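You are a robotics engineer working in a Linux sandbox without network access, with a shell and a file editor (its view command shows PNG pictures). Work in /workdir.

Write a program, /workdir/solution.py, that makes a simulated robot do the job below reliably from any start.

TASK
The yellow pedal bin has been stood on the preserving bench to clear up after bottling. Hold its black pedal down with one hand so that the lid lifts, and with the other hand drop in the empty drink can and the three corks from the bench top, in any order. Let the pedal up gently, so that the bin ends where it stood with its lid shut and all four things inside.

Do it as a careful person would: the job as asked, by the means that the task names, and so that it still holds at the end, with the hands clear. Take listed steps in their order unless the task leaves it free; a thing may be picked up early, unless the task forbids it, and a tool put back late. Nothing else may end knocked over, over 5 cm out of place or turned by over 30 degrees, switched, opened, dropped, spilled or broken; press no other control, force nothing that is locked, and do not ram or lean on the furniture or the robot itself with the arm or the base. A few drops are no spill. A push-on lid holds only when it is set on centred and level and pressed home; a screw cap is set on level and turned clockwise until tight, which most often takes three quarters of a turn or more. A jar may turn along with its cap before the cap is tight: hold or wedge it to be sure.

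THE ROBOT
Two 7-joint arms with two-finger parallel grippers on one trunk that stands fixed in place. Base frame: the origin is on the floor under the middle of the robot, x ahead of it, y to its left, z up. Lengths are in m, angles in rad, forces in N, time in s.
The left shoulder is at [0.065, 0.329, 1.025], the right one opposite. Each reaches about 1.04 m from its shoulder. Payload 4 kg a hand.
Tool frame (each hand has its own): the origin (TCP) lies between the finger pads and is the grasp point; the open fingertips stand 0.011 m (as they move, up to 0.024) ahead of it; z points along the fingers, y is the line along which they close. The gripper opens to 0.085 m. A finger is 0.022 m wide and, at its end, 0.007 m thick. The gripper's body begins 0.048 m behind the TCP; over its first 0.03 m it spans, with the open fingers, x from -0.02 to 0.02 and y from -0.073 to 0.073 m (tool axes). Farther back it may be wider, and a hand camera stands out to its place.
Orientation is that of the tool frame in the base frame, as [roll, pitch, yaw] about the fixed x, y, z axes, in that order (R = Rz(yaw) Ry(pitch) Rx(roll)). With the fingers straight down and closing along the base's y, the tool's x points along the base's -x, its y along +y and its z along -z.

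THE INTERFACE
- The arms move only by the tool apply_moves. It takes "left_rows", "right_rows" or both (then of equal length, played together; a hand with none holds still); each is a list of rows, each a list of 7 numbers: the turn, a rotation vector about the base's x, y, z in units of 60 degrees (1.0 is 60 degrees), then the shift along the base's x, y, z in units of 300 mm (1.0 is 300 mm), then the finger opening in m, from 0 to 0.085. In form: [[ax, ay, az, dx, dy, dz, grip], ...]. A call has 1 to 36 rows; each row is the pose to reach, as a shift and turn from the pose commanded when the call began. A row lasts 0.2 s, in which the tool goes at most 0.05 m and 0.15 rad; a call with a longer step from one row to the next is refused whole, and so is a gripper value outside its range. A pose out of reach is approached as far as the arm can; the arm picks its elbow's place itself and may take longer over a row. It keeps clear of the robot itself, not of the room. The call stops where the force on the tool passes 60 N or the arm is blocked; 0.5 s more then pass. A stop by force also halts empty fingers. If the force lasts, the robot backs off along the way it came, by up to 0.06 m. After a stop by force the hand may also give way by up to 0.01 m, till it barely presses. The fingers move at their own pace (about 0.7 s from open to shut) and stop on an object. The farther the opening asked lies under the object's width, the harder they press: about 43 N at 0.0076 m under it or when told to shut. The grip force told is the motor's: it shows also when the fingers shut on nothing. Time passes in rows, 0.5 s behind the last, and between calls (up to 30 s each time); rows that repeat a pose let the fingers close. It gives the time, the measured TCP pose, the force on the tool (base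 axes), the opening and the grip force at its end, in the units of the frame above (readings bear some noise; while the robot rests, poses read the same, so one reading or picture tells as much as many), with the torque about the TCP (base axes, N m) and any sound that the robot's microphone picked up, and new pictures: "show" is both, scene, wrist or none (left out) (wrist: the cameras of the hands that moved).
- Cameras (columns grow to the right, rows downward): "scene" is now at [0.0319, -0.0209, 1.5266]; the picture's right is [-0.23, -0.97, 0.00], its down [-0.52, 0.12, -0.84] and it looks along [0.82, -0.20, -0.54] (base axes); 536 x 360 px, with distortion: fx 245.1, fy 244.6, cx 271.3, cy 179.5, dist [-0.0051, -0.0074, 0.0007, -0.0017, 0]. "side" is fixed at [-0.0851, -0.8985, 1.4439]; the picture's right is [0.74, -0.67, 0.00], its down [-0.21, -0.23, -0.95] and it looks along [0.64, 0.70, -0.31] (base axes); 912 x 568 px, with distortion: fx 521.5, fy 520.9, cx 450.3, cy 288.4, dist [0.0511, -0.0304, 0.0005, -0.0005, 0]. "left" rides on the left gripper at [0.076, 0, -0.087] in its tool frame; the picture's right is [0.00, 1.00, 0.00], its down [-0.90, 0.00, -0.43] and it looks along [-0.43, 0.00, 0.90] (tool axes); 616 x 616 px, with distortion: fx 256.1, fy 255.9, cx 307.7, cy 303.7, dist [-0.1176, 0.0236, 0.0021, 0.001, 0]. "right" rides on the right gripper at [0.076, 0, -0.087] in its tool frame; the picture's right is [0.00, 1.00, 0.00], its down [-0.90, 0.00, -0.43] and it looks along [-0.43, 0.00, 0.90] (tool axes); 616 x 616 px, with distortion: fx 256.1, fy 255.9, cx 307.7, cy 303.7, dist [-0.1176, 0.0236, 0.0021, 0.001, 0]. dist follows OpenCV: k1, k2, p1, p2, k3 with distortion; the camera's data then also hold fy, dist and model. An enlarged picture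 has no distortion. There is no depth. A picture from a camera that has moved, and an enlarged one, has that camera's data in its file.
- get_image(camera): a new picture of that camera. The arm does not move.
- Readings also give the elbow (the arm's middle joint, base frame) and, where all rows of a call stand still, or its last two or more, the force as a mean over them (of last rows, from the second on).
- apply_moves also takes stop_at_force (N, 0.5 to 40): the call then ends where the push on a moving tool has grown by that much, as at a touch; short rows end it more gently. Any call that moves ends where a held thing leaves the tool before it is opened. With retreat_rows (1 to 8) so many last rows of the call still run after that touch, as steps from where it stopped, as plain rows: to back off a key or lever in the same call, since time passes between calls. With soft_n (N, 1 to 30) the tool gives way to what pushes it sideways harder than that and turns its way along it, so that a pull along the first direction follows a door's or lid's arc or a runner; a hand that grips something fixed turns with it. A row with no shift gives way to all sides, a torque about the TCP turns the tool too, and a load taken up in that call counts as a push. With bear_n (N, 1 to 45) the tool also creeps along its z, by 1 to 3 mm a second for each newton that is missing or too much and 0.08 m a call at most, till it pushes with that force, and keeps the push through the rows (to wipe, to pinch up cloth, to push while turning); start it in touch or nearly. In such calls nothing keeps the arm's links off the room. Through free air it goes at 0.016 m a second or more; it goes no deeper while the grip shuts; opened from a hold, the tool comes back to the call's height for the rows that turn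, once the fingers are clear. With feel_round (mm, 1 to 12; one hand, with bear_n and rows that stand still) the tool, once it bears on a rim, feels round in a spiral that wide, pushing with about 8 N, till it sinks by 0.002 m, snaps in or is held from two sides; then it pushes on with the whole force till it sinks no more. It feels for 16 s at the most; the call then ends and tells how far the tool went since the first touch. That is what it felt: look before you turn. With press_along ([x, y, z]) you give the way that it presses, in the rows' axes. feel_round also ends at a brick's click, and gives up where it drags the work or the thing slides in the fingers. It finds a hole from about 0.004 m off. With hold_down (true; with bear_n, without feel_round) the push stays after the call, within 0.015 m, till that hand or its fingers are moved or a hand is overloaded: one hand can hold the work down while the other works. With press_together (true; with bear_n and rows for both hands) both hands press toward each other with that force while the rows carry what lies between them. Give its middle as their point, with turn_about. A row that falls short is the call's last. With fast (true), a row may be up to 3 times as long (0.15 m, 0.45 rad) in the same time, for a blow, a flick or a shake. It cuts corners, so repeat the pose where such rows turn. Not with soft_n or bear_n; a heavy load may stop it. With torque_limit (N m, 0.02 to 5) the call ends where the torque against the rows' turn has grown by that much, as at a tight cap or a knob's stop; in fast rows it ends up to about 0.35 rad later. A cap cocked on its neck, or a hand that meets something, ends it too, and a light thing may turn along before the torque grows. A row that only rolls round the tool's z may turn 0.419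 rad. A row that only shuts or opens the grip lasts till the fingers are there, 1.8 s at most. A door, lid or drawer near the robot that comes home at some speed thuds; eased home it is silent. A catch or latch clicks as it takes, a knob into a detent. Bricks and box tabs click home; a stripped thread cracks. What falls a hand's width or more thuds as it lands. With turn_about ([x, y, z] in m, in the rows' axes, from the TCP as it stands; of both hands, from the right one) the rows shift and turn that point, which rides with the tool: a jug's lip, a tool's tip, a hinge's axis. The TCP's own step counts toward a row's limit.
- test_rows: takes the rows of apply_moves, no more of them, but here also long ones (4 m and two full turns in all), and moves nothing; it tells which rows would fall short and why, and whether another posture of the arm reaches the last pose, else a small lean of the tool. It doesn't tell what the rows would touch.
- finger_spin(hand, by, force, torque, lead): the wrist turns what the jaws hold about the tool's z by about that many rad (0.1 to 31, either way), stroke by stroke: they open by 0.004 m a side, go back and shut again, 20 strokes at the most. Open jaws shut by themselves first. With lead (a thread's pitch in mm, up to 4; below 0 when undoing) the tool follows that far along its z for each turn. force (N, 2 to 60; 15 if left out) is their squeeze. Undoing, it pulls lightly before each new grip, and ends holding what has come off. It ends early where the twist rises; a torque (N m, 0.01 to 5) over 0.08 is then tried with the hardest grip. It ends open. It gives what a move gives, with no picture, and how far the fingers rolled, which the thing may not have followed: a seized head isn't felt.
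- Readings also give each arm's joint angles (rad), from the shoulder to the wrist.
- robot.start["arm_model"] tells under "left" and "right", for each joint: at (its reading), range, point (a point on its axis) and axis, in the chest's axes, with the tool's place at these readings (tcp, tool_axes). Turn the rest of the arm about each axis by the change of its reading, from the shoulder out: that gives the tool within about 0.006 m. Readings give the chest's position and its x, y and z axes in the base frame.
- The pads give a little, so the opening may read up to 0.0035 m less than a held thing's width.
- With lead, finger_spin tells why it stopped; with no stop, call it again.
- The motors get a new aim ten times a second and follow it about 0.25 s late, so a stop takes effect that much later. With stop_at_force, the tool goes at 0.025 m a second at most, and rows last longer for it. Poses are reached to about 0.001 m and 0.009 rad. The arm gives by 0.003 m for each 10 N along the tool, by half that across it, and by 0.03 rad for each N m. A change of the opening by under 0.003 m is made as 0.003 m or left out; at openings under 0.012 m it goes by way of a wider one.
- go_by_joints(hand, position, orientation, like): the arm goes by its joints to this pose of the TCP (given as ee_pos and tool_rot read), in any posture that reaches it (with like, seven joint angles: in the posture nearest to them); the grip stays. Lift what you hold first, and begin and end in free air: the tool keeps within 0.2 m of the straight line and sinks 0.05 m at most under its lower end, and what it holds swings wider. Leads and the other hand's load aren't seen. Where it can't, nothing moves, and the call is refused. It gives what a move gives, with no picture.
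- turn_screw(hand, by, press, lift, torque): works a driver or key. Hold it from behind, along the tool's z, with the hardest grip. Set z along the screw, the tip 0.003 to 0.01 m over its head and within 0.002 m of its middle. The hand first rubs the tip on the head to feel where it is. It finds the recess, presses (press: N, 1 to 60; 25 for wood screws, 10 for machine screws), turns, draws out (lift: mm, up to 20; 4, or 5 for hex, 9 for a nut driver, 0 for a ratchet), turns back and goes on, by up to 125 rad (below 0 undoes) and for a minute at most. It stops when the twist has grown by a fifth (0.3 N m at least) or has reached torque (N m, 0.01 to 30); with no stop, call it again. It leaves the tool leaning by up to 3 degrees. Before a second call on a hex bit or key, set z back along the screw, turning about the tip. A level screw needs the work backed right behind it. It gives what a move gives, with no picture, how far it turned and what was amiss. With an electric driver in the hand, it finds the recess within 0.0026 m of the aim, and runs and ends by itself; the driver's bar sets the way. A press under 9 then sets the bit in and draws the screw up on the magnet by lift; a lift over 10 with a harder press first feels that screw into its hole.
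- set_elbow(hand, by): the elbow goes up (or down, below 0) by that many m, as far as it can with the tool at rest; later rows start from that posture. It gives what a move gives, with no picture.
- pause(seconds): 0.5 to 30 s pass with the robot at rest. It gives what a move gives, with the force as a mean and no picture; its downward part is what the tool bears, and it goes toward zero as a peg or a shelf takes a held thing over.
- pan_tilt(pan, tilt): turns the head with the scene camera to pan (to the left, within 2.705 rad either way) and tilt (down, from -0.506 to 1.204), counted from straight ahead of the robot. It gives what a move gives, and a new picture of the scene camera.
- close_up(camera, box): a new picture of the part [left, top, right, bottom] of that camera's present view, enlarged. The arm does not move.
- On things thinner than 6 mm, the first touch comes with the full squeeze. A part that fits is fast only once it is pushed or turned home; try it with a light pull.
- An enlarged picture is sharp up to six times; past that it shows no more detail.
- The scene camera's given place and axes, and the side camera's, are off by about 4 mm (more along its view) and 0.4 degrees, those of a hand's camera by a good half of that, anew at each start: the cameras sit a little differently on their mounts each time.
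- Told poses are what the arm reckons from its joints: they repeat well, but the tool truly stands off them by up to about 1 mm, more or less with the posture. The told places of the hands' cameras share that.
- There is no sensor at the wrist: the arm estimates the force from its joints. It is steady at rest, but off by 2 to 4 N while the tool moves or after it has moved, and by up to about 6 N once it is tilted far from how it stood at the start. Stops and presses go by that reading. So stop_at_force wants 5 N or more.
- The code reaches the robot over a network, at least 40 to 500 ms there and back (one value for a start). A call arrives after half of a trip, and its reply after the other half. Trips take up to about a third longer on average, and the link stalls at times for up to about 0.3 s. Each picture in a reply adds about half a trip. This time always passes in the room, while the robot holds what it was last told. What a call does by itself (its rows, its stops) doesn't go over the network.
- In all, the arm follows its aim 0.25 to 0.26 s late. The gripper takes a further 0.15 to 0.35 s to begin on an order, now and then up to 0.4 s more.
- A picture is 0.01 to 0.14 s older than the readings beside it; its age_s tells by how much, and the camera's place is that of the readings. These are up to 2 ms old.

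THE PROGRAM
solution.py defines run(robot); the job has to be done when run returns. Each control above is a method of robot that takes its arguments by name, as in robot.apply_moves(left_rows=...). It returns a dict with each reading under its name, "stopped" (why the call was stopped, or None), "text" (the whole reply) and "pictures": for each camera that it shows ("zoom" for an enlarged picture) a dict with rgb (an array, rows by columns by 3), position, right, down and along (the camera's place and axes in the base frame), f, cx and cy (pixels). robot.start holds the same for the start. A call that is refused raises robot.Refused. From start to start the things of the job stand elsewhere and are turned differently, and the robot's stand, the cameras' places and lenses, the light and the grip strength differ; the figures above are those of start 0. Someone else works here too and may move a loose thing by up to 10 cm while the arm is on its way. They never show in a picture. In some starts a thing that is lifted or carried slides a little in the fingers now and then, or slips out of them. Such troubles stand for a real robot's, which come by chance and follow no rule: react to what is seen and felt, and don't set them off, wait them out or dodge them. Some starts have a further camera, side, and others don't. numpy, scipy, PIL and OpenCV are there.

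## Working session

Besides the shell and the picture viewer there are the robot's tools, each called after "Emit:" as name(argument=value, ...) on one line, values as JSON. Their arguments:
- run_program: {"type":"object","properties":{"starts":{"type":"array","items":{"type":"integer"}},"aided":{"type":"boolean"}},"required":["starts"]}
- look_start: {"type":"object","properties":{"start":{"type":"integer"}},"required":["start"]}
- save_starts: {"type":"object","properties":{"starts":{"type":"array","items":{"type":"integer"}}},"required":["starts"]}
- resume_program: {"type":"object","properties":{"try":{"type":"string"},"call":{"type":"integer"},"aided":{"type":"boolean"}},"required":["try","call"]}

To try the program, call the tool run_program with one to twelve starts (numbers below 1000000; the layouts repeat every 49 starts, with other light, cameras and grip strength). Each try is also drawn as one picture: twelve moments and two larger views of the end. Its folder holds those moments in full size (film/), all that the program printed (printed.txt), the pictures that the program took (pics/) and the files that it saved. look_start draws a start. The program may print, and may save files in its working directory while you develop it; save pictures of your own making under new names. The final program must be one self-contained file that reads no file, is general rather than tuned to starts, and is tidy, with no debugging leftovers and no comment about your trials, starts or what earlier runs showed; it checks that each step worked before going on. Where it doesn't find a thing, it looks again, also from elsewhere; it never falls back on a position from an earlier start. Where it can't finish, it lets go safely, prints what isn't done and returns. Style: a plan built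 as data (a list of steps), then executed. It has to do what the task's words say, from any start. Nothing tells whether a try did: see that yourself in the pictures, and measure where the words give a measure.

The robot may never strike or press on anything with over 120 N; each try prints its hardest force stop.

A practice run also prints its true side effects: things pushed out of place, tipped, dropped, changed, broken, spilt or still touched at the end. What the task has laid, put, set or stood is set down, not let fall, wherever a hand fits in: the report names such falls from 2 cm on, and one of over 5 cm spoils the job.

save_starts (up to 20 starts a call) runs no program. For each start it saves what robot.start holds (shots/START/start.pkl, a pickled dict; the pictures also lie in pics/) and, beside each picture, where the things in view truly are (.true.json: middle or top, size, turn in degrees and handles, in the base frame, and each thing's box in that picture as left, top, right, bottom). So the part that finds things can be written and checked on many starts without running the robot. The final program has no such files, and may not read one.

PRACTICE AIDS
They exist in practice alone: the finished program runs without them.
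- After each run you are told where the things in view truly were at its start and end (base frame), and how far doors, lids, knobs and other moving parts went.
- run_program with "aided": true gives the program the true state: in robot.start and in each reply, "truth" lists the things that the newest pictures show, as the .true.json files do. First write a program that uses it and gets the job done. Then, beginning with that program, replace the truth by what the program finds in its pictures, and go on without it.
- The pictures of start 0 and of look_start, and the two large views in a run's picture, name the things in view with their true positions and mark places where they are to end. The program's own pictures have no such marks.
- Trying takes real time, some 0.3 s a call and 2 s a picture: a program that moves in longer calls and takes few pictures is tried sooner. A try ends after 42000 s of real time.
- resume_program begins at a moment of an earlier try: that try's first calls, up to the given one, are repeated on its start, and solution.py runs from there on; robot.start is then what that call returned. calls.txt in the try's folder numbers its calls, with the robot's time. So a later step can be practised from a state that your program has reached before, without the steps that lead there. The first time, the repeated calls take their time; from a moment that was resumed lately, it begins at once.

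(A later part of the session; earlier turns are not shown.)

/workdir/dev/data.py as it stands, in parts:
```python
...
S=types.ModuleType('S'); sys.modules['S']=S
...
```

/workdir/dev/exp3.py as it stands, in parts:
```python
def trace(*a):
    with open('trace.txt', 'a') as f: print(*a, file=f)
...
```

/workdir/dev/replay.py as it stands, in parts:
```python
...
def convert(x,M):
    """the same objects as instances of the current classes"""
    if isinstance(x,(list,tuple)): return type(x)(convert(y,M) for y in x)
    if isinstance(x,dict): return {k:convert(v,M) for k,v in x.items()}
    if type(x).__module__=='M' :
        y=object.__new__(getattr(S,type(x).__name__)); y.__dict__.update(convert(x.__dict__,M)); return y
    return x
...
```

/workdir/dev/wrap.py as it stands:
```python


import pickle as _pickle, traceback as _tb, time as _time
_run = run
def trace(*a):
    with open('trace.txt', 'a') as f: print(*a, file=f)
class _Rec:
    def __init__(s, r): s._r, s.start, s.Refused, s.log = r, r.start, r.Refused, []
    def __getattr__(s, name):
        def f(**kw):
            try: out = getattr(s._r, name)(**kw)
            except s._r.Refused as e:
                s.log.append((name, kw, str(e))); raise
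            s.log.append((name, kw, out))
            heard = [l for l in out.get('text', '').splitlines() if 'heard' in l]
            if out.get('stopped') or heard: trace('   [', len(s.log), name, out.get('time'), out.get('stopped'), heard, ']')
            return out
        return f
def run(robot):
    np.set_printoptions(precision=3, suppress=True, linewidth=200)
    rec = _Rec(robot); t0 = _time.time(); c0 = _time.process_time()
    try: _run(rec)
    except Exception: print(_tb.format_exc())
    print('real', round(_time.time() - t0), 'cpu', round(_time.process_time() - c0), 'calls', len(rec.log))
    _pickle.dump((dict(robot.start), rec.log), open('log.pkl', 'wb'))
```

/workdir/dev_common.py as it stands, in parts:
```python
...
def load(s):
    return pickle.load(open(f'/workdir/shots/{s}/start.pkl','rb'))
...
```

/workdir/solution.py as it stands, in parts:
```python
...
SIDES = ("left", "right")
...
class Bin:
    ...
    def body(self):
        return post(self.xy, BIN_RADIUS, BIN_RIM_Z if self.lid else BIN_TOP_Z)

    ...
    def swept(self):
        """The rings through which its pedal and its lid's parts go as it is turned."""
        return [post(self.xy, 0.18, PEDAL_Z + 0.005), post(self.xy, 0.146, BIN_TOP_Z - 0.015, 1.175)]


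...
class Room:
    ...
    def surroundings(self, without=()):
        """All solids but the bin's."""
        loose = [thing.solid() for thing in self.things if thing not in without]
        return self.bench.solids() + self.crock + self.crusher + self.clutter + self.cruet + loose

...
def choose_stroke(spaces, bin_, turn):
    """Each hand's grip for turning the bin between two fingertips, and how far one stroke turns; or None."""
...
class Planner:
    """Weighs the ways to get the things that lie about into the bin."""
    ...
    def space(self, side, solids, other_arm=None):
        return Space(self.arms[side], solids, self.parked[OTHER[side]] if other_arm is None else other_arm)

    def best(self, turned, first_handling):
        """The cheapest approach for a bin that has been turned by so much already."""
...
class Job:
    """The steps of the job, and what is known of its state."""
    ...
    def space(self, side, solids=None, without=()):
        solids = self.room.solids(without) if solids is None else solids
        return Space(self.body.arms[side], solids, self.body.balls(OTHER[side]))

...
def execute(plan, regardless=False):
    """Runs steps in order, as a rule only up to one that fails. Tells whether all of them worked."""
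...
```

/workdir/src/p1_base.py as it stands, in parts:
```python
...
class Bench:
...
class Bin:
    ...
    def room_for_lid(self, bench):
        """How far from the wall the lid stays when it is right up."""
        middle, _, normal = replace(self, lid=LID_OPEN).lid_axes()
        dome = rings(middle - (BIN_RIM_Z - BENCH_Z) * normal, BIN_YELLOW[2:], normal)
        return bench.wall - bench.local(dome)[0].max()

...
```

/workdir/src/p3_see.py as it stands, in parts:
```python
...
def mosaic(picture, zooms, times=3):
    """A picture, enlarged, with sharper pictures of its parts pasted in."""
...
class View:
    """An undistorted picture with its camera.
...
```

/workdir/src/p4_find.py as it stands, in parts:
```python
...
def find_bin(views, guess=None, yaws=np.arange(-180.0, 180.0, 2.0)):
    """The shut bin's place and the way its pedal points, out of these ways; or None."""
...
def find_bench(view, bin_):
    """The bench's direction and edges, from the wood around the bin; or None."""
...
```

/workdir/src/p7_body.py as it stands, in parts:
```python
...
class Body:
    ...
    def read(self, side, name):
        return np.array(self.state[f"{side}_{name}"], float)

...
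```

Emit:
run_program(starts=[829197,899481,144351,892006,836541,264193,889094,283777,635238,607787,144035,84730], aided=false)

```text
start 829197: the program ran to its end; ended at 378 s after 169 calls; force stops 0; side effects: none; picture: runs/028_start829197/film.png
truly, at the start (base frame, m): empty lemonade can middle [0.555, -0.235, 0.917], turned 51.0 degrees; yellow recycling bin middle [0.705, -0.013, 1.032], turned 2.0 degrees; cork middle [0.603, 0.299, 0.881], turned 124.0 degrees; cork middle [0.602, 0.156, 0.881], turned -74.0 degrees; cork middle [0.853, 0.265, 0.881], turned -9.0 degrees; vinegar cruet middle [0.55, 0.416, 0.902], turned -90.0 degrees; lettuce middle [0.55, 0.6, 0.906], turned -90.0 degrees; vinegar crock tap middle [0.765, 0.38, 1.043], turned to 0.0 degrees (shut 0.0, open 90.0); yellow recycling bin pedal middle [0.709, -0.163, 0.899], turned to -0.0 degrees (shut 0.0, open 6.0)
truly, at the end (base frame, m): empty lemonade can middle [0.731, -0.032, 0.941], turned 83.0 degrees; yellow recycling bin middle [0.705, -0.013, 1.032], turned 2.0 degrees; cork middle [0.67, -0.011, 0.896], turned -166.0 degrees; cork middle [0.626, 0.009, 0.896], turned -37.0 degrees; cork middle [0.609, -0.038, 0.896], turned -175.0 degrees; lettuce middle [0.55, 0.6, 0.906], turned -90.0 degrees; vinegar cruet middle [0.55, 0.416, 0.902], turned -90.0 degrees
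truly, parts that move: vinegar crock tap turns from 0 (shut) to 90 (open) degrees: 0 at the start, 0 to 0 on the way, 0 at the end; yellow recycling bin pedal turns from 0 (shut) to 6 (open) degrees: -0 at the start, -0 to 6.5 on the way, -0 at the end; can crusher lever turns from 0 (shut) to 85 (open) degrees: 85 at the start, 85 to 85 on the way, 85 at the end; yellow recycling bin lid turns from 0 (shut) to 94 (open) degrees: -0 at the start, -0 to 68.2 on the way, -0 at the end; jar of stewed apple clip turns from 0 (shut) to 110 (open) degrees: -0 at the start, -0 to -0 on the way, -0 at the end; jar of mirabelles clip turns from 0 (shut) to 110 (open) degrees: -0 at the start, -0 to -0 on the way, -0 at the end; jar of ratatouille clip turns from 0 (shut) to 110 (open) degrees: -0 at the start, -0 to -0 on the way, -0 at the end; empty preserving jar lid turns from 0 (shut) to 115 (open) degrees: -0 at the start, -0 to -0 on the way, -0 at the end
Done.

start 899481: the program ran to its end; ended at 354 s after 172 calls; force stops 0; side effects: none; picture: runs/028_start899481/film.png
truly, at the start (base frame, m): empty lemonade can middle [0.544, -0.439, 0.917], turned 152.0 degrees; yellow recycling bin middle [0.732, -0.101, 1.032], turned 159.0 degrees; cork middle [0.479, -0.099, 0.881], turned -135.0 degrees; cork middle [0.489, 0.468, 0.881], turned -73.0 degrees; cork middle [0.48, 0.242, 0.881], turned 40.0 degrees; vinegar cruet middle [0.519, 0.36, 0.902], turned -90.0 degrees; lettuce middle [0.55, 0.6, 0.906], turned -90.0 degrees; vinegar crock tap middle [0.765, 0.38, 1.043], turned to 0.0 degrees (shut 0.0, open 90.0)
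truly, at the end (base frame, m): empty lemonade can middle [0.693, -0.105, 0.917], turned 48.0 degrees; yellow recycling bin middle [0.732, -0.101, 1.032], turned 159.0 degrees; cork middle [0.777, -0.029, 0.896], turned 77.0 degrees; cork middle [0.65, -0.044, 0.896], turned 147.0 degrees; cork middle [0.676, -0.173, 0.896], turned -62.0 degrees; lettuce middle [0.55, 0.6, 0.906], turned -90.0 degrees; vinegar cruet middle [0.519, 0.36, 0.902], turned -90.0 degrees
truly, parts that move: vinegar crock tap turns from 0 (shut) to 90 (open) degrees: 0 at the start, 0 to 0 on the way, 0 at the end; empty preserving jar lid turns from 0 (shut) to 115 (open) degrees: -0 at the start, -0 to -0 on the way, -0 at the end; empty preserving jar lid turns from 0 (shut) to 115 (open) degrees: -0 at the start, -0 to -0 on the way, -0 at the end; empty preserving jar clip turns from 0 (shut) to 110 (open) degrees: -0 at the start, -0 to -0 on the way, -0 at the end; empty preserving jar clip turns from 0 (shut) to 110 (open) degrees: -0 at the start, -0 to -0 on the way, -0 at the end; empty preserving jar lid turns from 0 (shut) to 115 (open) degrees: -0 at the start, -0 to -0 on the way, -0 at the end; empty preserving jar clip turns from 0 (shut) to 110 (open) degrees: -0 at the start, -0 to -0 on the way, -0 at the end; salad spinner lid turns from 0 (shut) to 100 (open) degrees: -0 at the start, -0 to -0 on the way, -0 at the end
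Done.

start 144351: the program ran to its end; ended at 409 s after 158 calls; force stops 0; side effects: none; picture: runs/028_start144351/film.png
truly, at the start (base frame, m): empty lemonade can middle [0.613, -0.167, 0.917], turned -168.0 degrees; yellow recycling bin middle [0.951, 0.044, 1.032], turned -102.0 degrees; cork middle [0.535, 0.038, 0.881], turned -18.0 degrees; cork middle [0.664, 0.279, 0.881], turned -66.0 degrees; cork middle [0.54, 0.119, 0.881], turned 57.0 degrees; vinegar cruet middle [0.6, 0.27, 0.902], turned -90.0 degrees; lettuce middle [0.6, 0.6, 0.906], turned -90.0 degrees
truly, at the end (base frame, m): empty lemonade can middle [0.955, -0.006, 0.917], turned 151.0 degrees; yellow recycling bin middle [0.951, 0.044, 1.032], turned -102.0 degrees; cork middle [1.024, 0.018, 0.896], turned -38.0 degrees; cork middle [0.88, 0.065, 0.896], turned -25.0 degrees; cork middle [0.877, -0.015, 0.896], turned -114.0 degrees
truly, parts that move: vinegar crock tap turns from 0 (shut) to 90 (open) degrees: 0 at the start, 0 to 0 on the way, 0 at the end; yellow recycling bin pedal turns from 0 (shut) to 6 (open) degrees: -0 at the start, -0 to 6.5 on the way, -0 at the end; empty preserving jar lid turns from 0 (shut) to 115 (open) degrees: -0 at the start, -0 to -0 on the way, -0 at the end; empty preserving jar clip turns from 0 (shut) to 110 (open) degrees: -0 at the start, -0 to -0 on the way, -0 at the end; yellow recycling bin lid turns from 0 (shut) to 94 (open) degrees: -0 at the start, -0 to 68.2 on the way, -0 at the end; empty preserving jar lid turns from 0 (shut) to 115 (open) degrees: -0 at the start, -0 to -0 on the way, -0 at the end; empty preserving jar lid turns from 0 (shut) to 115 (open) degrees: -0 at the start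, -0 to -0 on the way, -0 at the end; can crusher lever turns from 0 (shut) to 85 (open) degrees: 85 at the start, 85 to 85 on the way, 85 at the end
Done.

start 892006: the program ran to its end; ended at 366 s after 178 calls; force stops 0; side effects: none; picture: runs/028_start892006/film.png
truly, at the start (base frame, m): empty lemonade can middle [0.65, -0.322, 0.917], turned -131.0 degrees; yellow recycling bin middle [0.817, -0.094, 1.032], turned -68.0 degrees; cork middle [0.576, -0.137, 0.881], turned 146.0 degrees; cork middle [0.611, 0.307, 0.881], turned -180.0 degrees; cork middle [0.524, 0.204, 0.881], turned 148.0 degrees; vinegar cruet middle [0.6, 0.233, 0.902], turned -90.0 degrees; yellow recycling bin pedal middle [0.678, -0.149, 0.899], turned to -0.0 degrees (shut 0.0, open 6.0); lettuce middle [0.6, 0.65, 0.906], turned -90.0 degrees
truly, at the end (base frame, m): empty lemonade can middle [0.793, -0.056, 0.926], turned -142.0 degrees; yellow recycling bin middle [0.817, -0.094, 1.032], turned -68.0 degrees; cork middle [0.808, 0.004, 0.896], turned 110.0 degrees; cork middle [0.759, -0.009, 0.896], turned -57.0 degrees; cork middle [0.738, -0.147, 0.896], turned -149.0 degrees
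truly, parts that move: yellow recycling bin pedal turns from 0 (shut) to 6 (open) degrees: -0 at the start, -0 to 6.5 on the way, -0 at the end; yellow recycling bin lid turns from 0 (shut) to 94 (open) degrees: -0 at the start, -0 to 68.2 on the way, -0 at the end; vinegar crock tap turns from 0 (shut) to 90 (open) degrees: 0 at the start, 0 to 0 on the way, 0 at the end; can crusher lever turns from 0 (shut) to 85 (open) degrees: 85 at the start, 85 to 85 on the way, 85 at the end; jar of mirabelles clip turns from 0 (shut) to 110 (open) degrees: -0 at the start, -0 to -0 on the way, -0 at the end; jar of ratatouille clip turns from 0 (shut) to 110 (open) degrees: -0 at the start, -0 to -0 on the way, -0 at the end; jar of stewed apple clip turns from 0 (shut) to 110 (open) degrees: -0 at the start, -0 to -0 on the way, -0 at the end; jar of cherries clip turns from 0 (shut) to 110 (open) degrees: -0 at the start, -0 to -0 on the way, -0 at the end
Done.

start 836541: the program ran to its end; ended at 334 s after 162 calls; force stops 0; side effects: none; picture: runs/028_start836541/film.png
truly, at the start (base frame, m): empty lemonade can middle [0.594, -0.427, 0.917], turned 168.0 degrees; yellow recycling bin middle [0.848, -0.131, 1.032], turned 6.0 degrees; cork middle [0.569, -0.11, 0.881], turned -119.0 degrees; cork middle [0.616, 0.133, 0.881], turned -74.0 degrees; cork middle [0.638, 0.0, 0.881], turned -2.0 degrees; vinegar cruet middle [0.6, 0.279, 0.902], turned -90.0 degrees; lettuce middle [0.6, 0.55, 0.906], turned -90.0 degrees
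truly, at the end (base frame, m): empty lemonade can middle [0.829, -0.159, 0.917], turned -98.0 degrees; yellow recycling bin middle [0.848, -0.131, 1.032], turned 6.0 degrees; cork middle [0.866, -0.065, 0.896], turned 121.0 degrees; cork middle [0.89, -0.223, 0.896], turned 114.0 degrees; cork middle [0.882, -0.201, 0.896], turned 114.0 degrees; lettuce middle [0.6, 0.55, 0.906], turned -90.0 degrees
truly, parts that move: yellow recycling bin pedal turns from 0 (shut) to 6 (open) degrees: -0 at the start, -0 to 6.5 on the way, -0 at the end; can crusher lever turns from 0 (shut) to 85 (open) degrees: 85 at the start, 85 to 85 on the way, 85 at the end; yellow recycling bin lid turns from 0 (shut) to 94 (open) degrees: -0 at the start, -0 to 68.2 on the way, -0 at the end; vinegar crock tap turns from 0 (shut) to 90 (open) degrees: 0 at the start, 0 to 0 on the way, 0 at the end; jar of stewed apple clip turns from 0 (shut) to 110 (open) degrees: -0 at the start, -0 to -0 on the way, -0 at the end; jar of mirabelles clip turns from 0 (shut) to 110 (open) degrees: -0 at the start, -0 to -0 on the way, -0 at the end; jar of ratatouille clip turns from 0 (shut) to 110 (open) degrees: -0 at the start, -0 to -0 on the way, -0 at the end; empty preserving jar lid turns from 0 (shut) to 115 (open) degrees: -0 at the start, -0 to -0 on the way, -0 at the end
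Done.

start 264193: the program ran to its end; ended at 601 s after 286 calls; force stops 0; side effects: none; picture: runs/028_start264193/film.png
truly, at the start (base frame, m): empty lemonade can middle [0.545, -0.543, 0.917], turned -59.0 degrees; yellow recycling bin middle [0.842, -0.105, 1.032], turned 28.0 degrees; cork middle [0.521, 0.084, 0.881], turned 3.0 degrees; cork middle [0.496, 0.011, 0.881], turned -12.0 degrees; cork middle [0.643, -0.024, 0.881], turned -120.0 degrees; vinegar cruet middle [0.55, 0.22, 0.902], turned -90.0 degrees; tall fridge-freezer fridge door middle [0.401, -0.969, 1.262], turned to 0.0 degrees (shut 0.0, open 112.0); vinegar crock tap middle [0.765, 0.43, 1.043], turned to 0.0 degrees (shut 0.0, open 90.0); lettuce middle [0.55, 0.65, 0.906], turned -90.0 degrees
truly, at the end (base frame, m): empty lemonade can middle [0.865, -0.085, 0.917], turned 28.0 degrees; yellow recycling bin middle [0.842, -0.101, 1.032], turned 30.0 degrees; cork middle [0.912, -0.039, 0.896], turned -47.0 degrees; cork middle [0.846, -0.151, 0.896], turned 76.0 degrees; cork middle [0.841, -0.004, 0.896], turned -83.0 degrees; lettuce middle [0.55, 0.65, 0.906], turned -90.0 degrees
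truly, parts that move: tall fridge-freezer fridge door turns from 0 (shut) to 112 (open) degrees: 0 at the start, 0 to 0 on the way, 0 at the end; vinegar crock tap turns from 0 (shut) to 90 (open) degrees: 0 at the start, 0 to 0 on the way, 0 at the end; yellow recycling bin lid turns from 0 (shut) to 94 (open) degrees: -0 at the start, -0 to 68.2 on the way, -0 at the end; yellow recycling bin pedal turns from 0 (shut) to 6 (open) degrees: -0 at the start, -0 to 6.5 on the way, -0 at the end; can crusher lever turns from 0 (shut) to 85 (open) degrees: 85 at the start, 85 to 85 on the way, 85 at the end; jar of mirabelles clip turns from 0 (shut) to 110 (open) degrees: -0 at the start, -0 to -0 on the way, -0 at the end; jar of cherries clip turns from 0 (shut) to 110 (open) degrees: -0 at the start, -0 to -0 on the way, -0 at the end; jar of ratatouille clip turns from 0 (shut) to 110 (open) degrees: -0 at the start, -0 to -0 on the way, -0 at the end
Done.

start 889094: the program ran to its end; ended at 325 s after 145 calls; force stops 0; side effects: none; picture: runs/028_start889094/film.png
truly, at the start (base frame, m): empty lemonade can middle [0.562, -0.482, 0.917], turned 55.0 degrees; yellow recycling bin middle [0.879, 0.008, 1.032], turned -125.0 degrees; cork middle [0.529, 0.061, 0.881], turned 146.0 degrees; cork middle [0.559, -0.17, 0.881], turned 80.0 degrees; cork middle [0.631, 0.048, 0.881], turned 38.0 degrees; vinegar cruet middle [0.55, 0.175, 0.902], turned -90.0 degrees; lettuce middle [0.55, 0.6, 0.906], turned -90.0 degrees; vinegar crock tap middle [0.765, 0.38, 1.043], turned to 0.0 degrees (shut 0.0, open 90.0)
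truly, at the end (base frame, m): empty lemonade can middle [0.854, -0.037, 0.917], turned 117.0 degrees; yellow recycling bin middle [0.879, 0.008, 1.032], turned -125.0 degrees; cork middle [0.788, -0.002, 0.896], turned -65.0 degrees; cork middle [0.977, 0.037, 0.905], turned -2.0 degrees; cork middle [0.931, -0.033, 0.896], turned -152.0 degrees; lettuce middle [0.55, 0.6, 0.906], turned -90.0 degrees
truly, parts that move: vinegar crock tap turns from 0 (shut) to 90 (open) degrees: 0 at the start, 0 to 0 on the way, 0 at the end; yellow recycling bin pedal turns from 0 (shut) to 6 (open) degrees: -0 at the start, -0 to 6.5 on the way, -0 at the end; empty preserving jar lid turns from 0 (shut) to 115 (open) degrees: -0 at the start, -0 to -0 on the way, -0 at the end; empty preserving jar lid turns from 0 (shut) to 115 (open) degrees: -0 at the start, -0 to -0 on the way, -0 at the end; yellow recycling bin lid turns from 0 (shut) to 94 (open) degrees: -0 at the start, -0 to 68.2 on the way, -0 at the end; empty preserving jar lid turns from 0 (shut) to 115 (open) degrees: -0 at the start, -0 to -0 on the way, -0 at the end; can crusher lever turns from 0 (shut) to 85 (open) degrees: 85 at the start, 85 to 85 on the way, 85 at the end
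Done.

start 283777: the program ran to its end; ended at 399 s after 174 calls; force stops 0; side effects: none; picture: runs/028_start283777/film.png
truly, at the start (base frame, m): empty lemonade can middle [0.501, -0.303, 0.917], turned -174.0 degrees; yellow recycling bin middle [0.818, -0.006, 1.032], turned 156.0 degrees; cork middle [0.597, -0.087, 0.881], turned -21.0 degrees; cork middle [0.474, 0.104, 0.881], turned 76.0 degrees; cork middle [0.652, 0.346, 0.881], turned 123.0 degrees; vinegar cruet middle [0.55, 0.314, 0.902], turned -90.0 degrees; vinegar crock tap middle [0.765, 0.43, 1.043], turned to 0.0 degrees (shut 0.0, open 90.0); lettuce middle [0.55, 0.65, 0.906], turned -90.0 degrees
truly, at the end (base frame, m): empty lemonade can middle [0.766, 0.002, 0.917], turned 68.0 degrees; yellow recycling bin middle [0.818, -0.006, 1.032], turned 156.0 degrees; cork middle [0.833, 0.024, 0.896], turned -105.0 degrees; cork middle [0.82, 0.09, 0.896], turned 75.0 degrees; cork middle [0.785, 0.065, 0.896], turned -13.0 degrees; lettuce middle [0.55, 0.65, 0.906], turned -90.0 degrees
truly, parts that move: vinegar crock tap turns from 0 (shut) to 90 (open) degrees: 0 at the start, 0 to 0 on the way, 0 at the end; empty preserving jar lid turns from 0 (shut) to 115 (open) degrees: -0 at the start, -0 to -0 on the way, -0 at the end; yellow recycling bin pedal turns from 0 (shut) to 6 (open) degrees: -0 at the start, -0 to 6.5 on the way, -0 at the end; empty preserving jar clip turns from 0 (shut) to 110 (open) degrees: -0 at the start, -0 to -0 on the way, -0 at the end; empty preserving jar lid turns from 0 (shut) to 115 (open) degrees: -0 at the start, -0 to -0 on the way, -0 at the end; empty preserving jar lid turns from 0 (shut) to 115 (open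) degrees: -0 at the start, -0 to -0 on the way, -0 at the end; yellow recycling bin lid turns from 0 (shut) to 94 (open) degrees: -0 at the start, -0 to 68.2 on the way, -0 at the end; jar of cherries clip turns from 0 (shut) to 110 (open) degrees: -0 at the start, -0 to -0 on the way, -0 at the end
Done.

start 635238: the program ran to its end; ended at 311 s after 156 calls; force stops 0; side effects: none; picture: runs/028_start635238/film.png
truly, at the start (base frame, m): empty lemonade can middle [0.5, -0.306, 0.917], turned -94.0 degrees; yellow recycling bin middle [0.818, -0.108, 1.032], turned -75.0 degrees; cork middle [0.49, 0.251, 0.881], turned -58.0 degrees; cork middle [0.535, 0.206, 0.881], turned -99.0 degrees; cork middle [0.815, 0.182, 0.881], turned 36.0 degrees; vinegar cruet middle [0.55, 0.408, 0.902], turned -90.0 degrees; lettuce middle [0.55, 0.6, 0.906], turned -90.0 degrees; vinegar crock tap middle [0.765, 0.38, 1.043], turned to 0.0 degrees (shut 0.0, open 90.0); yellow recycling bin pedal middle [0.673, -0.146, 0.899], turned to -0.0 degrees (shut 0.0, open 6.0)
truly, at the end (base frame, m): empty lemonade can middle [0.818, -0.052, 0.917], turned 50.0 degrees; yellow recycling bin middle [0.818, -0.108, 1.032], turned -75.0 degrees; cork middle [0.743, -0.099, 0.896], turned 4.0 degrees; cork middle [0.743, -0.163, 0.896], turned 106.0 degrees; cork middle [0.788, -0.097, 0.896], turned 51.0 degrees; lettuce middle [0.55, 0.6, 0.906], turned -90.0 degrees; vinegar cruet middle [0.55, 0.408, 0.902], turned -90.0 degrees
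truly, parts that move: vinegar crock tap turns from 0 (shut) to 90 (open) degrees: 0 at the start, 0 to 0 on the way, 0 at the end; yellow recycling bin pedal turns from 0 (shut) to 6 (open) degrees: -0 at the start, -0 to 6.5 on the way, -0 at the end; yellow recycling bin lid turns from 0 (shut) to 94 (open) degrees: -0 at the start, -0 to 68.2 on the way, -0 at the end; can crusher lever turns from 0 (shut) to 85 (open) degrees: 85 at the start, 85 to 85 on the way, 85 at the end; empty preserving jar lid turns from 0 (shut) to 115 (open) degrees: -0 at the start, -0 to -0 on the way, -0 at the end; jar of mirabelles clip turns from 0 (shut) to 110 (open) degrees: -0 at the start, -0 to -0 on the way, -0 at the end; jar of mirabelles lid turns from 0 (shut) to 115 (open) degrees: -0 at the start, -0 to -0 on the way, -0 at the end; jar of ratatouille clip turns from 0 (shut) to 110 (open) degrees: -0 at the start, -0 to -0 on the way, -0 at the end
Done.

start 607787: the program ran to its end; ended at 1156 s after 462 calls; force stops 0; side effects: none; picture: runs/028_start607787/film.png
truly, at the start (base frame, m): empty lemonade can middle [0.543, -0.285, 0.917], turned -146.0 degrees; yellow recycling bin middle [0.919, -0.094, 1.032], turned -11.0 degrees; cork middle [0.466, 0.292, 0.881], turned -73.0 degrees; cork middle [0.557, 0.22, 0.881], turned 173.0 degrees; cork middle [0.706, 0.256, 0.881], turned 153.0 degrees; vinegar cruet middle [0.55, 0.461, 0.902], turned -90.0 degrees; lettuce middle [0.55, 0.6, 0.906], turned -90.0 degrees; vinegar crock tap middle [0.765, 0.38, 1.043], turned to 0.0 degrees (shut 0.0, open 90.0)
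truly, at the end (base frame, m): empty lemonade can middle [0.529, -0.282, 0.917], turned -151.0 degrees; yellow recycling bin middle [0.919, -0.093, 1.032], turned -9.0 degrees; cork middle [0.869, -0.115, 0.896], turned -91.0 degrees; cork middle [0.866, -0.175, 0.896], turned -111.0 degrees; cork middle [0.706, 0.256, 0.881], turned 153.0 degrees; lettuce middle [0.55, 0.6, 0.906], turned -90.0 degrees; vinegar cruet middle [0.55, 0.461, 0.902], turned -90.0 degrees
truly, parts that move: vinegar crock tap turns from 0 (shut) to 90 (open) degrees: 0 at the start, 0 to 0 on the way, 0 at the end; can crusher lever turns from 0 (shut) to 85 (open) degrees: 85 at the start, 85 to 85 on the way, 85 at the end; yellow recycling bin pedal turns from 0 (shut) to 6 (open) degrees: -0 at the start, -0 to 4.7 on the way, -0 at the end; yellow recycling bin lid turns from 0 (shut) to 94 (open) degrees: -0 at the start, -0 to 48.4 on the way, -0 at the end; empty preserving jar lid turns from 0 (shut) to 115 (open) degrees: -0 at the start, -0 to -0 on the way, -0 at the end; empty preserving jar lid turns from 0 (shut) to 115 (open) degrees: -0 at the start, -0 to -0 on the way, -0 at the end; empty preserving jar lid turns from 0 (shut) to 115 (open) degrees: -0 at the start, -0 to -0 on the way, -0 at the end
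drop_in: the left hand cannot get over the bin
drop_in: the left hand cannot get over the bin
drop_in: the left hand cannot get over the bin
drop_in: the left hand cannot get over the bin
a can has slipped out of the fingers
drop_in: the left hand cannot get over the bin
drop_in: the left hand cannot get over the bin
Not done: 1 can(s) not known to be in the bin; Not done: 1 cork(s) not known to be in the bin

start 144035: the program ran to its end; ended at 373 s after 158 calls; force stops 0; side effects: none; picture: runs/028_start144035/film.png
truly, at the start (base frame, m): empty lemonade can middle [0.512, -0.281, 0.917], turned 5.0 degrees; yellow recycling bin middle [0.817, -0.109, 1.032], turned -174.0 degrees; cork middle [0.525, 0.246, 0.881], turned -174.0 degrees; cork middle [0.466, 0.193, 0.881], turned 166.0 degrees; cork middle [0.627, 0.071, 0.881], turned 172.0 degrees; vinegar cruet middle [0.602, 0.36, 0.902], turned -90.0 degrees; lettuce middle [0.55, 0.6, 0.906], turned -90.0 degrees; vinegar crock tap middle [0.765, 0.38, 1.043], turned to 0.0 degrees (shut 0.0, open 90.0)
truly, at the end (base frame, m): empty lemonade can middle [0.777, -0.081, 0.917], turned 68.0 degrees; yellow recycling bin middle [0.817, -0.109, 1.032], turned -174.0 degrees; cork middle [0.893, -0.071, 0.896], turned 97.0 degrees; cork middle [0.726, -0.125, 0.896], turned -121.0 degrees; cork middle [0.827, -0.053, 0.896], turned 60.0 degrees; lettuce middle [0.55, 0.6, 0.906], turned -90.0 degrees
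truly, parts that move: vinegar crock tap turns from 0 (shut) to 90 (open) degrees: 0 at the start, 0 to 0 on the way, 0 at the end; yellow recycling bin pedal turns from 0 (shut) to 6 (open) degrees: -0 at the start, -0 to 6.5 on the way, -0 at the end; yellow recycling bin lid turns from 0 (shut) to 94 (open) degrees: -0 at the start, -0 to 68.2 on the way, -0 at the end; empty preserving jar lid turns from 0 (shut) to 115 (open) degrees: -0 at the start, -0 to -0 on the way, -0 at the end; jar of mirabelles clip turns from 0 (shut) to 110 (open) degrees: -0 at the start, -0 to -0 on the way, -0 at the end; jar of ratatouille clip turns from 0 (shut) to 110 (open) degrees: -0 at the start, -0 to -0 on the way, -0 at the end; empty preserving jar lid turns from 0 (shut) to 115 (open) degrees: -0 at the start, -0 to -0 on the way, -0 at the end; empty preserving jar lid turns from 0 (shut) to 115 (open) degrees: -0 at the start, -0 to -0 on the way, -0 at the end
Done.

start 84730: the program ran to its end; ended at 604 s after 276 calls; force stops 0; side effects: none; picture: runs/028_start84730/film.png
truly, at the start (base frame, m): empty lemonade can middle [0.563, -0.535, 0.917], turned -113.0 degrees; yellow recycling bin middle [0.859, 0.041, 1.032], turned 115.0 degrees; cork middle [0.615, 0.201, 0.881], turned 31.0 degrees; cork middle [0.597, 0.4, 0.881], turned -61.0 degrees; cork middle [0.606, -0.053, 0.881], turned 58.0 degrees; vinegar cruet middle [0.55, 0.31, 0.902], turned -90.0 degrees; vinegar crock tap middle [0.765, 0.43, 1.043], turned to 0.0 degrees (shut 0.0, open 90.0); lettuce middle [0.55, 0.65, 0.906], turned -90.0 degrees; tall fridge-freezer fridge door middle [0.401, -0.969, 1.262], turned to 0.0 degrees (shut 0.0, open 112.0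)
truly, at the end (base frame, m): empty lemonade can middle [0.79, 0.067, 0.917], turned 164.0 degrees; yellow recycling bin middle [0.858, 0.044, 1.032], turned 113.0 degrees; cork middle [0.922, 0.005, 0.896], turned 11.0 degrees; cork middle [0.938, 0.083, 0.896], turned -33.0 degrees; cork middle [0.869, 0.116, 0.896], turned 26.0 degrees; lettuce middle [0.55, 0.65, 0.906], turned -90.0 degrees
truly, parts that move: vinegar crock tap turns from 0 (shut) to 90 (open) degrees: 0 at the start, 0 to 0 on the way, 0 at the end; tall fridge-freezer fridge door turns from 0 (shut) to 112 (open) degrees: 0 at the start, 0 to 0 on the way, 0 at the end; empty preserving jar lid turns from 0 (shut) to 115 (open) degrees: -0 at the start, -0 to -0 on the way, -0 at the end; empty preserving jar lid turns from 0 (shut) to 115 (open) degrees: -0 at the start, -0 to -0 on the way, -0 at the end; empty preserving jar lid turns from 0 (shut) to 115 (open) degrees: -0 at the start, -0 to -0 on the way, -0 at the end; yellow recycling bin lid turns from 0 (shut) to 94 (open) degrees: -0 at the start, -0 to 68.2 on the way, -0 at the end; can crusher lever turns from 0 (shut) to 85 (open) degrees: 85 at the start, 85 to 85 on the way, 85 at the end; yellow recycling bin pedal turns from 0 (shut) to 6 (open) degrees: -0 at the start, -0 to 6.5 on the way, -0 at the end
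Done.
```

```bash
cd /workdir; ls runs/028_start607787 runs/028_start607787/film; cat runs/028_start607787/printed.txt; sed -n 1,110p runs/028_start607787/calls.txt | awk '{printf "%s:%s:%s ", $1,$2,$4} END{print ""}'; cmp solution.py runs/028_start607787/solution.py && echo same; cp solution.py /workdir/dev/solution_028.py; cp -r src src_bak7; grep -l . runs/*/trace.txt | while read f; do d=$(dirname $f); n=${d##*start}; if [ $((n%49)) = 40 ]; then echo $d; grep Approach $f | cut -c1-140; fi; done
```

```text
runs/028_start607787:
calls.txt
film
film.png
pics
printed.txt
solution.py

runs/028_start607787/film:
00_0s.png
01_44s.png
02_116s.png
03_190s.png
04_328s.png
05_480s.png
06_629s.png
07_707s.png
08_841s.png
09_983s.png
10_1151s.png
11_1156s.png
drop_in: the left hand cannot get over the bin
drop_in: the left hand cannot get over the bin
drop_in: the left hand cannot get over the bin
drop_in: the left hand cannot get over the bin
a can has slipped out of the fingers
drop_in: the left hand cannot get over the bin
drop_in: the left hand cannot get over the bin
Not done: 1 can(s) not known to be in the bin; Not done: 1 cork(s) not known to be in the bin
1:2.8:apply_moves 2:9.9:go_by_joints 3:16.5:go_by_joints 4:17.9:pan_tilt 5:20.0:pan_tilt 6:20.4:close_up 7:21.0:close_up 8:21.5:close_up 9:21.9:close_up 10:22.4:close_up 11:22.9:close_up 12:27.7:apply_moves 13:30.5:go_by_joints 14:33.5:go_by_joints 15:37.6:go_by_joints 16:39.0:pan_tilt 17:39.5:close_up 18:40.1:get_image 19:42.6:apply_moves 20:44.0:apply_moves 21:45.5:apply_moves 22:46.9:apply_moves 23:48.3:apply_moves 24:49.8:apply_moves 25:51.3:apply_moves 26:52.7:apply_moves 27:54.1:apply_moves 28:55.6:apply_moves 29:57.0:apply_moves 30:58.5:apply_moves 31:59.8:pan_tilt 32:61.8:apply_moves 33:64.7:go_by_joints 34:66.8:go_by_joints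 35:67.1:get_image 36:69.0:apply_moves 37:73.0:apply_moves 38:74.8:apply_moves 39:77.4:apply_moves 40:80.3:go_by_joints 41:84.1:go_by_joints 42:86.3:go_by_joints 43:87.9:go_by_joints 44:89.4:go_by_joints 45:90.7:pan_tilt 46:92.4:go_by_joints 47:93.8:go_by_joints 48:95.7:apply_moves 49:97.9:apply_moves 50:99.9:go_by_joints 51:103.1:go_by_joints 52:107.2:go_by_joints 53:108.8:go_by_joints 54:109.1:get_image 55:111.1:apply_moves 56:114.3:apply_moves 57:116.1:apply_moves 58:118.0:apply_moves 59:120.6:apply_moves 60:125.7:go_by_joints 61:126.1:get_image 62:127.7:go_by_joints 63:128.0:get_image 64:129.9:apply_moves 65:133.3:apply_moves 66:135.3:apply_moves 67:137.2:apply_moves 68:140.9:go_by_joints 69:142.7:go_by_joints 70:144.7:go_by_joints 71:146.3:go_by_joints 72:148.0:go_by_joints 73:149.3:pan_tilt 74:151.1:go_by_joints 75:152.5:go_by_joints 76:154.4:apply_moves 77:156.4:apply_moves 78:158.3:apply_moves 79:160.1:go_by_joints 80:162.9:go_by_joints 81:170.2:go_by_joints 82:172.3:go_by_joints 83:172.6:get_image 84:175.3:apply_moves 85:178.6:apply_moves 86:180.7:apply_moves 87:182.5:apply_moves 88:184.0:apply_moves 89:185.6:apply_moves 90:187.3:apply_moves 91:189.9:apply_moves 92:190.2:get_image 93:195.4:go_by_joints 94:198.1:go_by_joints 95:200.9:go_by_joints 96:203.5:go_by_joints 97:205.4:apply_moves 98:207.3:apply_moves 99:209.3:apply_moves 100:211.2:apply_moves 101:213.0:apply_moves 102:214.9:apply_moves 103:216.7:apply_moves 104:224.7:apply_moves 105:232.9:apply_moves 106:241.1:apply_moves 107:249.2:apply_moves 108:257.2:apply_moves 109:265.3:apply_moves 110:273.3:apply_moves 
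same
runs/024_start138
Approach(turn=np.float64(0.0), shift=array([-0.022, -0.   ]), pedal_hand='right', cost=np.float64(4.440294447391466), moves=[], things=[Thin
Approach(turn=0.0, shift=array([0., 0.]), pedal_hand='', cost=10.0, moves=[], things=[])
```

View /workdir/runs/028_start607787/film.png

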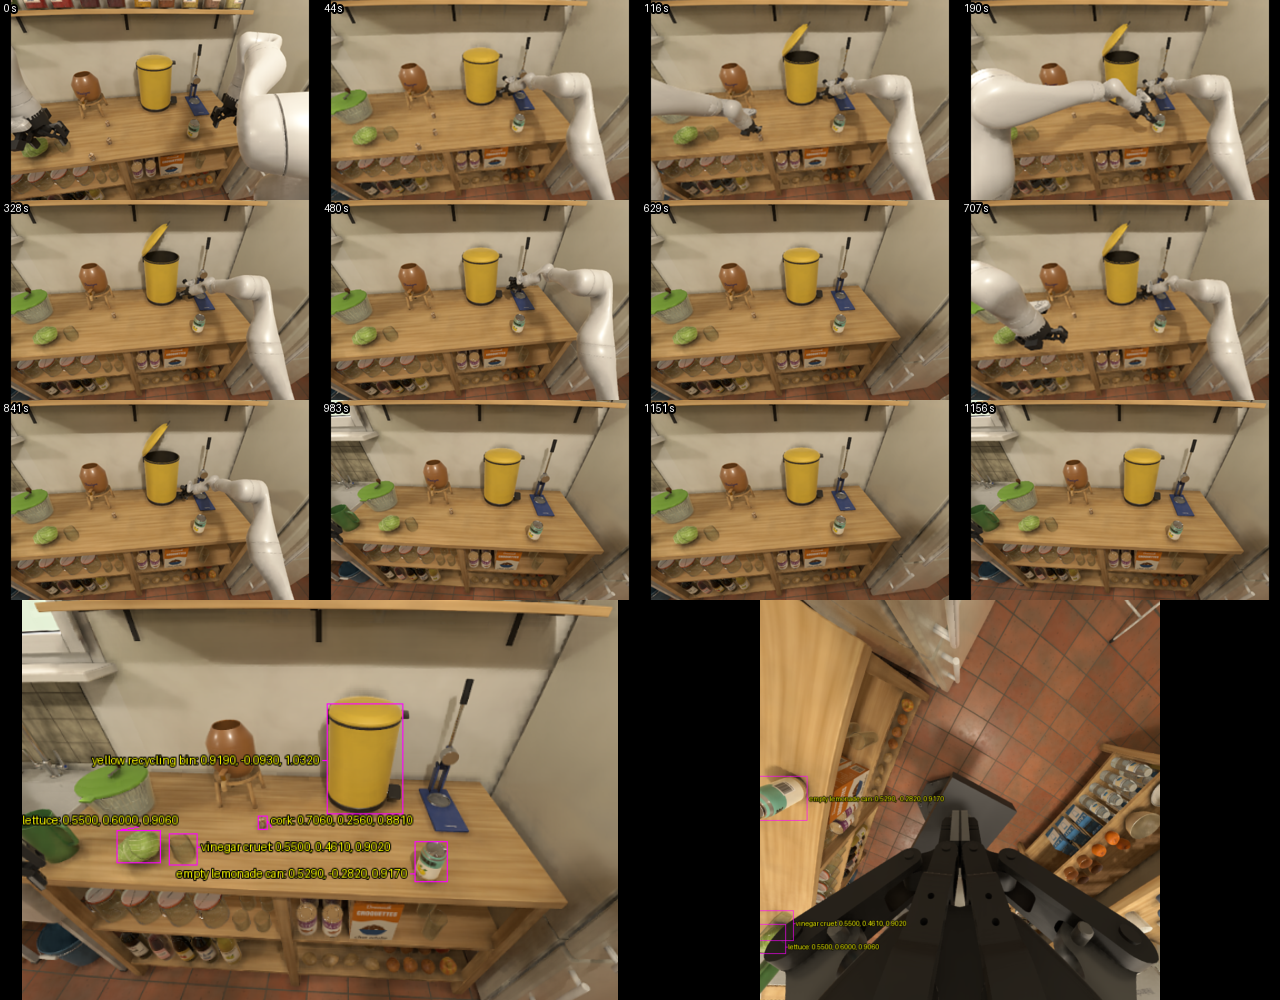

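```bash
cd /workdir; ls runs/028_start607787/pics | grep png | head -24 | tr '\n' ' '; cat runs/028_start607787/pics/005_scene.json | head -c 700; echo; cd dev; cat > t_spare.py <<'EOF'
from logs import *
import json,os
from PIL import Image
def pic(p):
    j=json.load(open(p[:-3]+'json')); j['rgb']=np.array(Image.open(p).convert('RGB')); return j
S.trace=lambda *a:None
P=sorted(glob.glob('/workdir/runs/028_start607787/pics/*.png'))
for i,p in enumerate(P):
    if p.endswith('scene.png') and len(P)>i+6 and all(q.endswith('zoom.png') for q in P[i+1:i+7]):
        v=S.View(S.mosaic(pic(p),[pic(q) for q in P[i+1:i+7]]),S.NO_LOAD); b=S.find_bin([v]); be=S.find_bench(v,b)
        print(os.path.basename(p),'bin',b.xy,round(b.yaw,1),'wall',round(be.wall,4),be.heading,'spare',round(b.room_for_lid(be),4))
t=S.Bin(np.array([.919,-.094]),-101.); be=S.Bench(0,.45,1.05,-.6)
print('with true places:',t.room_for_lid(be))
for lid in (0,20,30,40,48,55,60,68):
    S.LID_OPEN=lid; print(lid,round(t.room_for_lid(be),4),end='; ')
EOF
python3 t_spare.py
```

```text
000_left.png 000_right.png 000_scene.png 000_side.png 006_scene.png 007_scene.png 008_zoom.png 009_zoom.png 010_zoom.png 011_zoom.png 012_zoom.png 013_zoom.png 020_scene.png 021_zoom.png 022_right.png 038_scene.png 043_left.png 056_scene.png 068_left.png 077_left.png 079_left.png 091_scene.png 103_left.png 113_left.png 
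007_scene.png bin [ 0.92  -0.093] -99.3 wall 1.0503 -0.5223574604641295 spare -0.0051
145_scene.png bin [ 0.918 -0.093] -98.9 wall 1.0539 -0.2673739180052115 spare 0.0002
216_scene.png bin [ 0.918 -0.092] -98.4 wall 1.0537 -0.2453175981379916 spare 0.0008
286_scene.png bin [ 0.919 -0.092] -98.2 wall 1.0542 -0.23820223660538797 spare 0.001
355_scene.png bin [ 0.918 -0.092] -97.7 wall 1.0537 -0.23570245221799002 spare 0.0016
434_scene.png bin [ 0.919 -0.092] -97.5 wall 1.054 -0.2219378958857563 spare 0.0018
502_scene.png bin [ 0.92  -0.092] -97.5 wall 1.0505 -0.4481127374666647 spare -0.003
with true places: -0.006767034448166731
0 0.007; 20 0.0056; 30 0.0042; 40 0.0018; 48 -0.0004; 55 -0.002; 60 -0.0038; 68 -0.0068; cat: runs/028_start607787/pics/005_scene.json: No such file or directory
```

```bash
cd /workdir/dev; cat > t_share.py <<'EOF'
import glob,re,os
for p in sorted(glob.glob('/workdir/runs/02[1-7]_*')):
    try: L=open(p+'/trace.txt').read().splitlines()
    except Exception: continue
    groups=[]; prev=False
    for l in L:
        if l.startswith('press '):
            if not prev: groups.append([])
            groups[-1].append(l); prev=True
        elif not l.startswith('   ['): prev=False
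    n=int(p.split('start')[1]); out=[]
    for g in groups:
        w=g[-1].split(); now,top=float(w[1]),float(w[2]); F=re.findall(r'-?\d+\.?\d*',g[-1].split('[')[1])
        out.append(f'{(top-now)/.028:.2f}(F{float(F[2]):.0f})')
    print(os.path.basename(p),f'L{n%49}',*out,end=' | ')
EOF
python3 t_share.py; echo; cat rooms.py
```

```text
021_start1 L1 -0.10(F19) | 021_start33 L33 -0.10(F13) -0.10(F13) | 021_start34 L34 -0.03(F15) | 021_start36 L36 -0.10(F17) | 021_start4 L4 -0.07(F14) | 021_start42 L42 -0.36(F18) | 021_start43 L43 -0.17(F19) | 021_start47 L47 -0.08(F20) | 022_start0 L0 0.00(F15) | 022_start19 L19 -0.00(F13) | 022_start2 L2 -0.00(F14) | 022_start22 L22 0.00(F18) | 022_start5 L5 -0.00(F12) | 022_start7 L7 0.01(F17) | 023_start56 L7 -0.12(F16) | 023_start57 L8 -0.06(F11) | 023_start59 L10 -0.06(F18) | 023_start60 L11 -0.19(F8) | 023_start61 L12 -0.08(F19) | 023_start62 L13 -0.09(F15) | 023_start63 L14 -0.10(F15) | 023_start64 L15 -0.07(F19) | 023_start65 L16 -0.17(F14) | 023_start66 L17 -0.08(F16) -0.08(F15) | 023_start67 L18 -0.11(F18) -0.07(F18) | 023_start69 L20 -0.08(F13) | 024_start109 L11 1.00(F13) | 024_start115 L17 1.03(F18) | 024_start116 L18 1.00(F13) 1.01(F14) 1.01(F14) 1.00(F14) 1.01(F15) 1.00(F15) | 024_start117 L19 1.00(F14) | 024_start121 L23 0.99(F20) | 024_start129 L31 1.03(F13) | 024_start133 L35 1.01(F18) | 024_start137 L39 1.05(F20) | 024_start138 L40 1.00(F15) | 024_start139 L41 1.01(F19) | 024_start140 L42 1.00(F19) | 024_start144 L46 1.03(F14) | 025_start101 L3 1.03(F13) | 025_start116 L18 1.00(F13) | 025_start119 L21 1.02(F19) | 025_start122 L24 1.02(F18) | 025_start123 L25 1.04(F15) | 025_start124 L26 0.99(F16) | 025_start125 L27 1.04(F10) | 025_start126 L28 1.02(F19) | 025_start127 L29 1.03(F14) | 025_start128 L30 1.02(F16) | 025_start130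 L32 1.04(F16) | 025_start135 L37 1.01(F16) | 026_start100 L2 1.02(F15) | 026_start103 L5 1.00(F18) | 026_start104 L6 1.02(F16) | 026_start107 L9 1.02(F16) | 026_start120 L22 1.01(F12) | 026_start134 L36 1.02(F14) | 026_start136 L38 1.03(F16) | 026_start141 L43 1.01(F16) | 026_start142 L44 1.01(F14) | 026_start143 L45 1.02(F19) | 026_start146 L48 1.02(F13) | 026_start98 L0 1.02(F21) | 027_start103 L5 1.01(F19) | 027_start134 L36 1.02(F15) | 027_start148 L1 1.04(F19) | 027_start156 L9 1.04(F14) | 027_start157 L10 1.01(F17) | 027_start162 L15 1.04(F16) | 027_start166 L19 1.00(F13) | 027_start168 L21 1.02(F15) | 027_start181 L34 1.02(F11) | 027_start183 L36 1.04(F18) | 027_start184 L37 1.00(F17) | 027_start186 L39 1.02(F18) | 
from data import *
def room_of(s):
    d=load(s); T=truth(s); b=tbin(T); g=lambda n:[np.array(t['centre']) for t in T if t['name']==n]
    hd=45. if s%49 in(1,22) else 0.
    be=S.Bench(hd,0,0,0)
    if g('lettuce'): off=np.array(be.local(g('lettuce')[0]))-[.55,.6]
    elif g('vinegar crock tap'): off=np.array(be.local(g('vinegar crock tap')[0]))-[.765,.38]
    else: off={1:np.array([0,0.]),22:np.array([.05,0]),3:np.array([0,.21])}.get(s%49)
    if off is None: print('no offset',s); off=np.zeros(2)
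    be=S.Bench(hd,.452+off[0],1.05+off[0],-.66+off[1]); P=lambda x,y:be.point(x+off[0],y+off[1])[:2]
    fx=S.crock_solids(P(.886,.381),hd)+S.crusher_solids(P(.712,-.42),hd)
    cl=[S.post(P(.56,.615),.054,.946),S.post(P(.76,.78),.08,.99),S.post(P(.545,.87),.046,1.03)]
    room=S.Room(b,be,fx[:8],fx[8:],cl,[S.post(c,.033,.947) for c in g('vinegar cruet')],[S.Thing('can',c[:2]) for c in g('empty lemonade can')]+[S.Thing('cork',c[:2]) for c in g('cork')])
    arms={h:S.Arm(d,h) for h in S.SIDES}; az=S.heading_of(b.xy)
    parks={h:np.r_[S.at_height(arms[h].shoulder,1.14)+.26*S.level(az+55*S.OUTWARD[h]),az+55*S.OUTWARD[h],90,0] for h in S.SIDES}
    return room,arms,parks
```

```bash
cd /workdir; cat > dev/short.py <<'EOF'

def run(robot):
    job = Job(robot)
    if execute([(job.get_ready,), (job.survey,)]):
        room = job.room
        pl = Planner(room, job.body.arms, job.parks, [])
        solids = room.surroundings(room.things) + room.bin.swept()
        print("bin", room.bin, room.bench, "spare", room.bin.room_for_lid(room.bench))
        print("stroke", choose_stroke({side: pl.space(side, solids) for side in SIDES}, room.bin, 30.0))
        a = pl.best(0.0, True)
        print(a.turn, a.shift, a.pedal_hand, a.cost)
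EOF
cat src/p*.py dev/short.py dev/wrap.py > solution.py; python3 -m py_compile solution.py && echo ok
```

```text
ok
```

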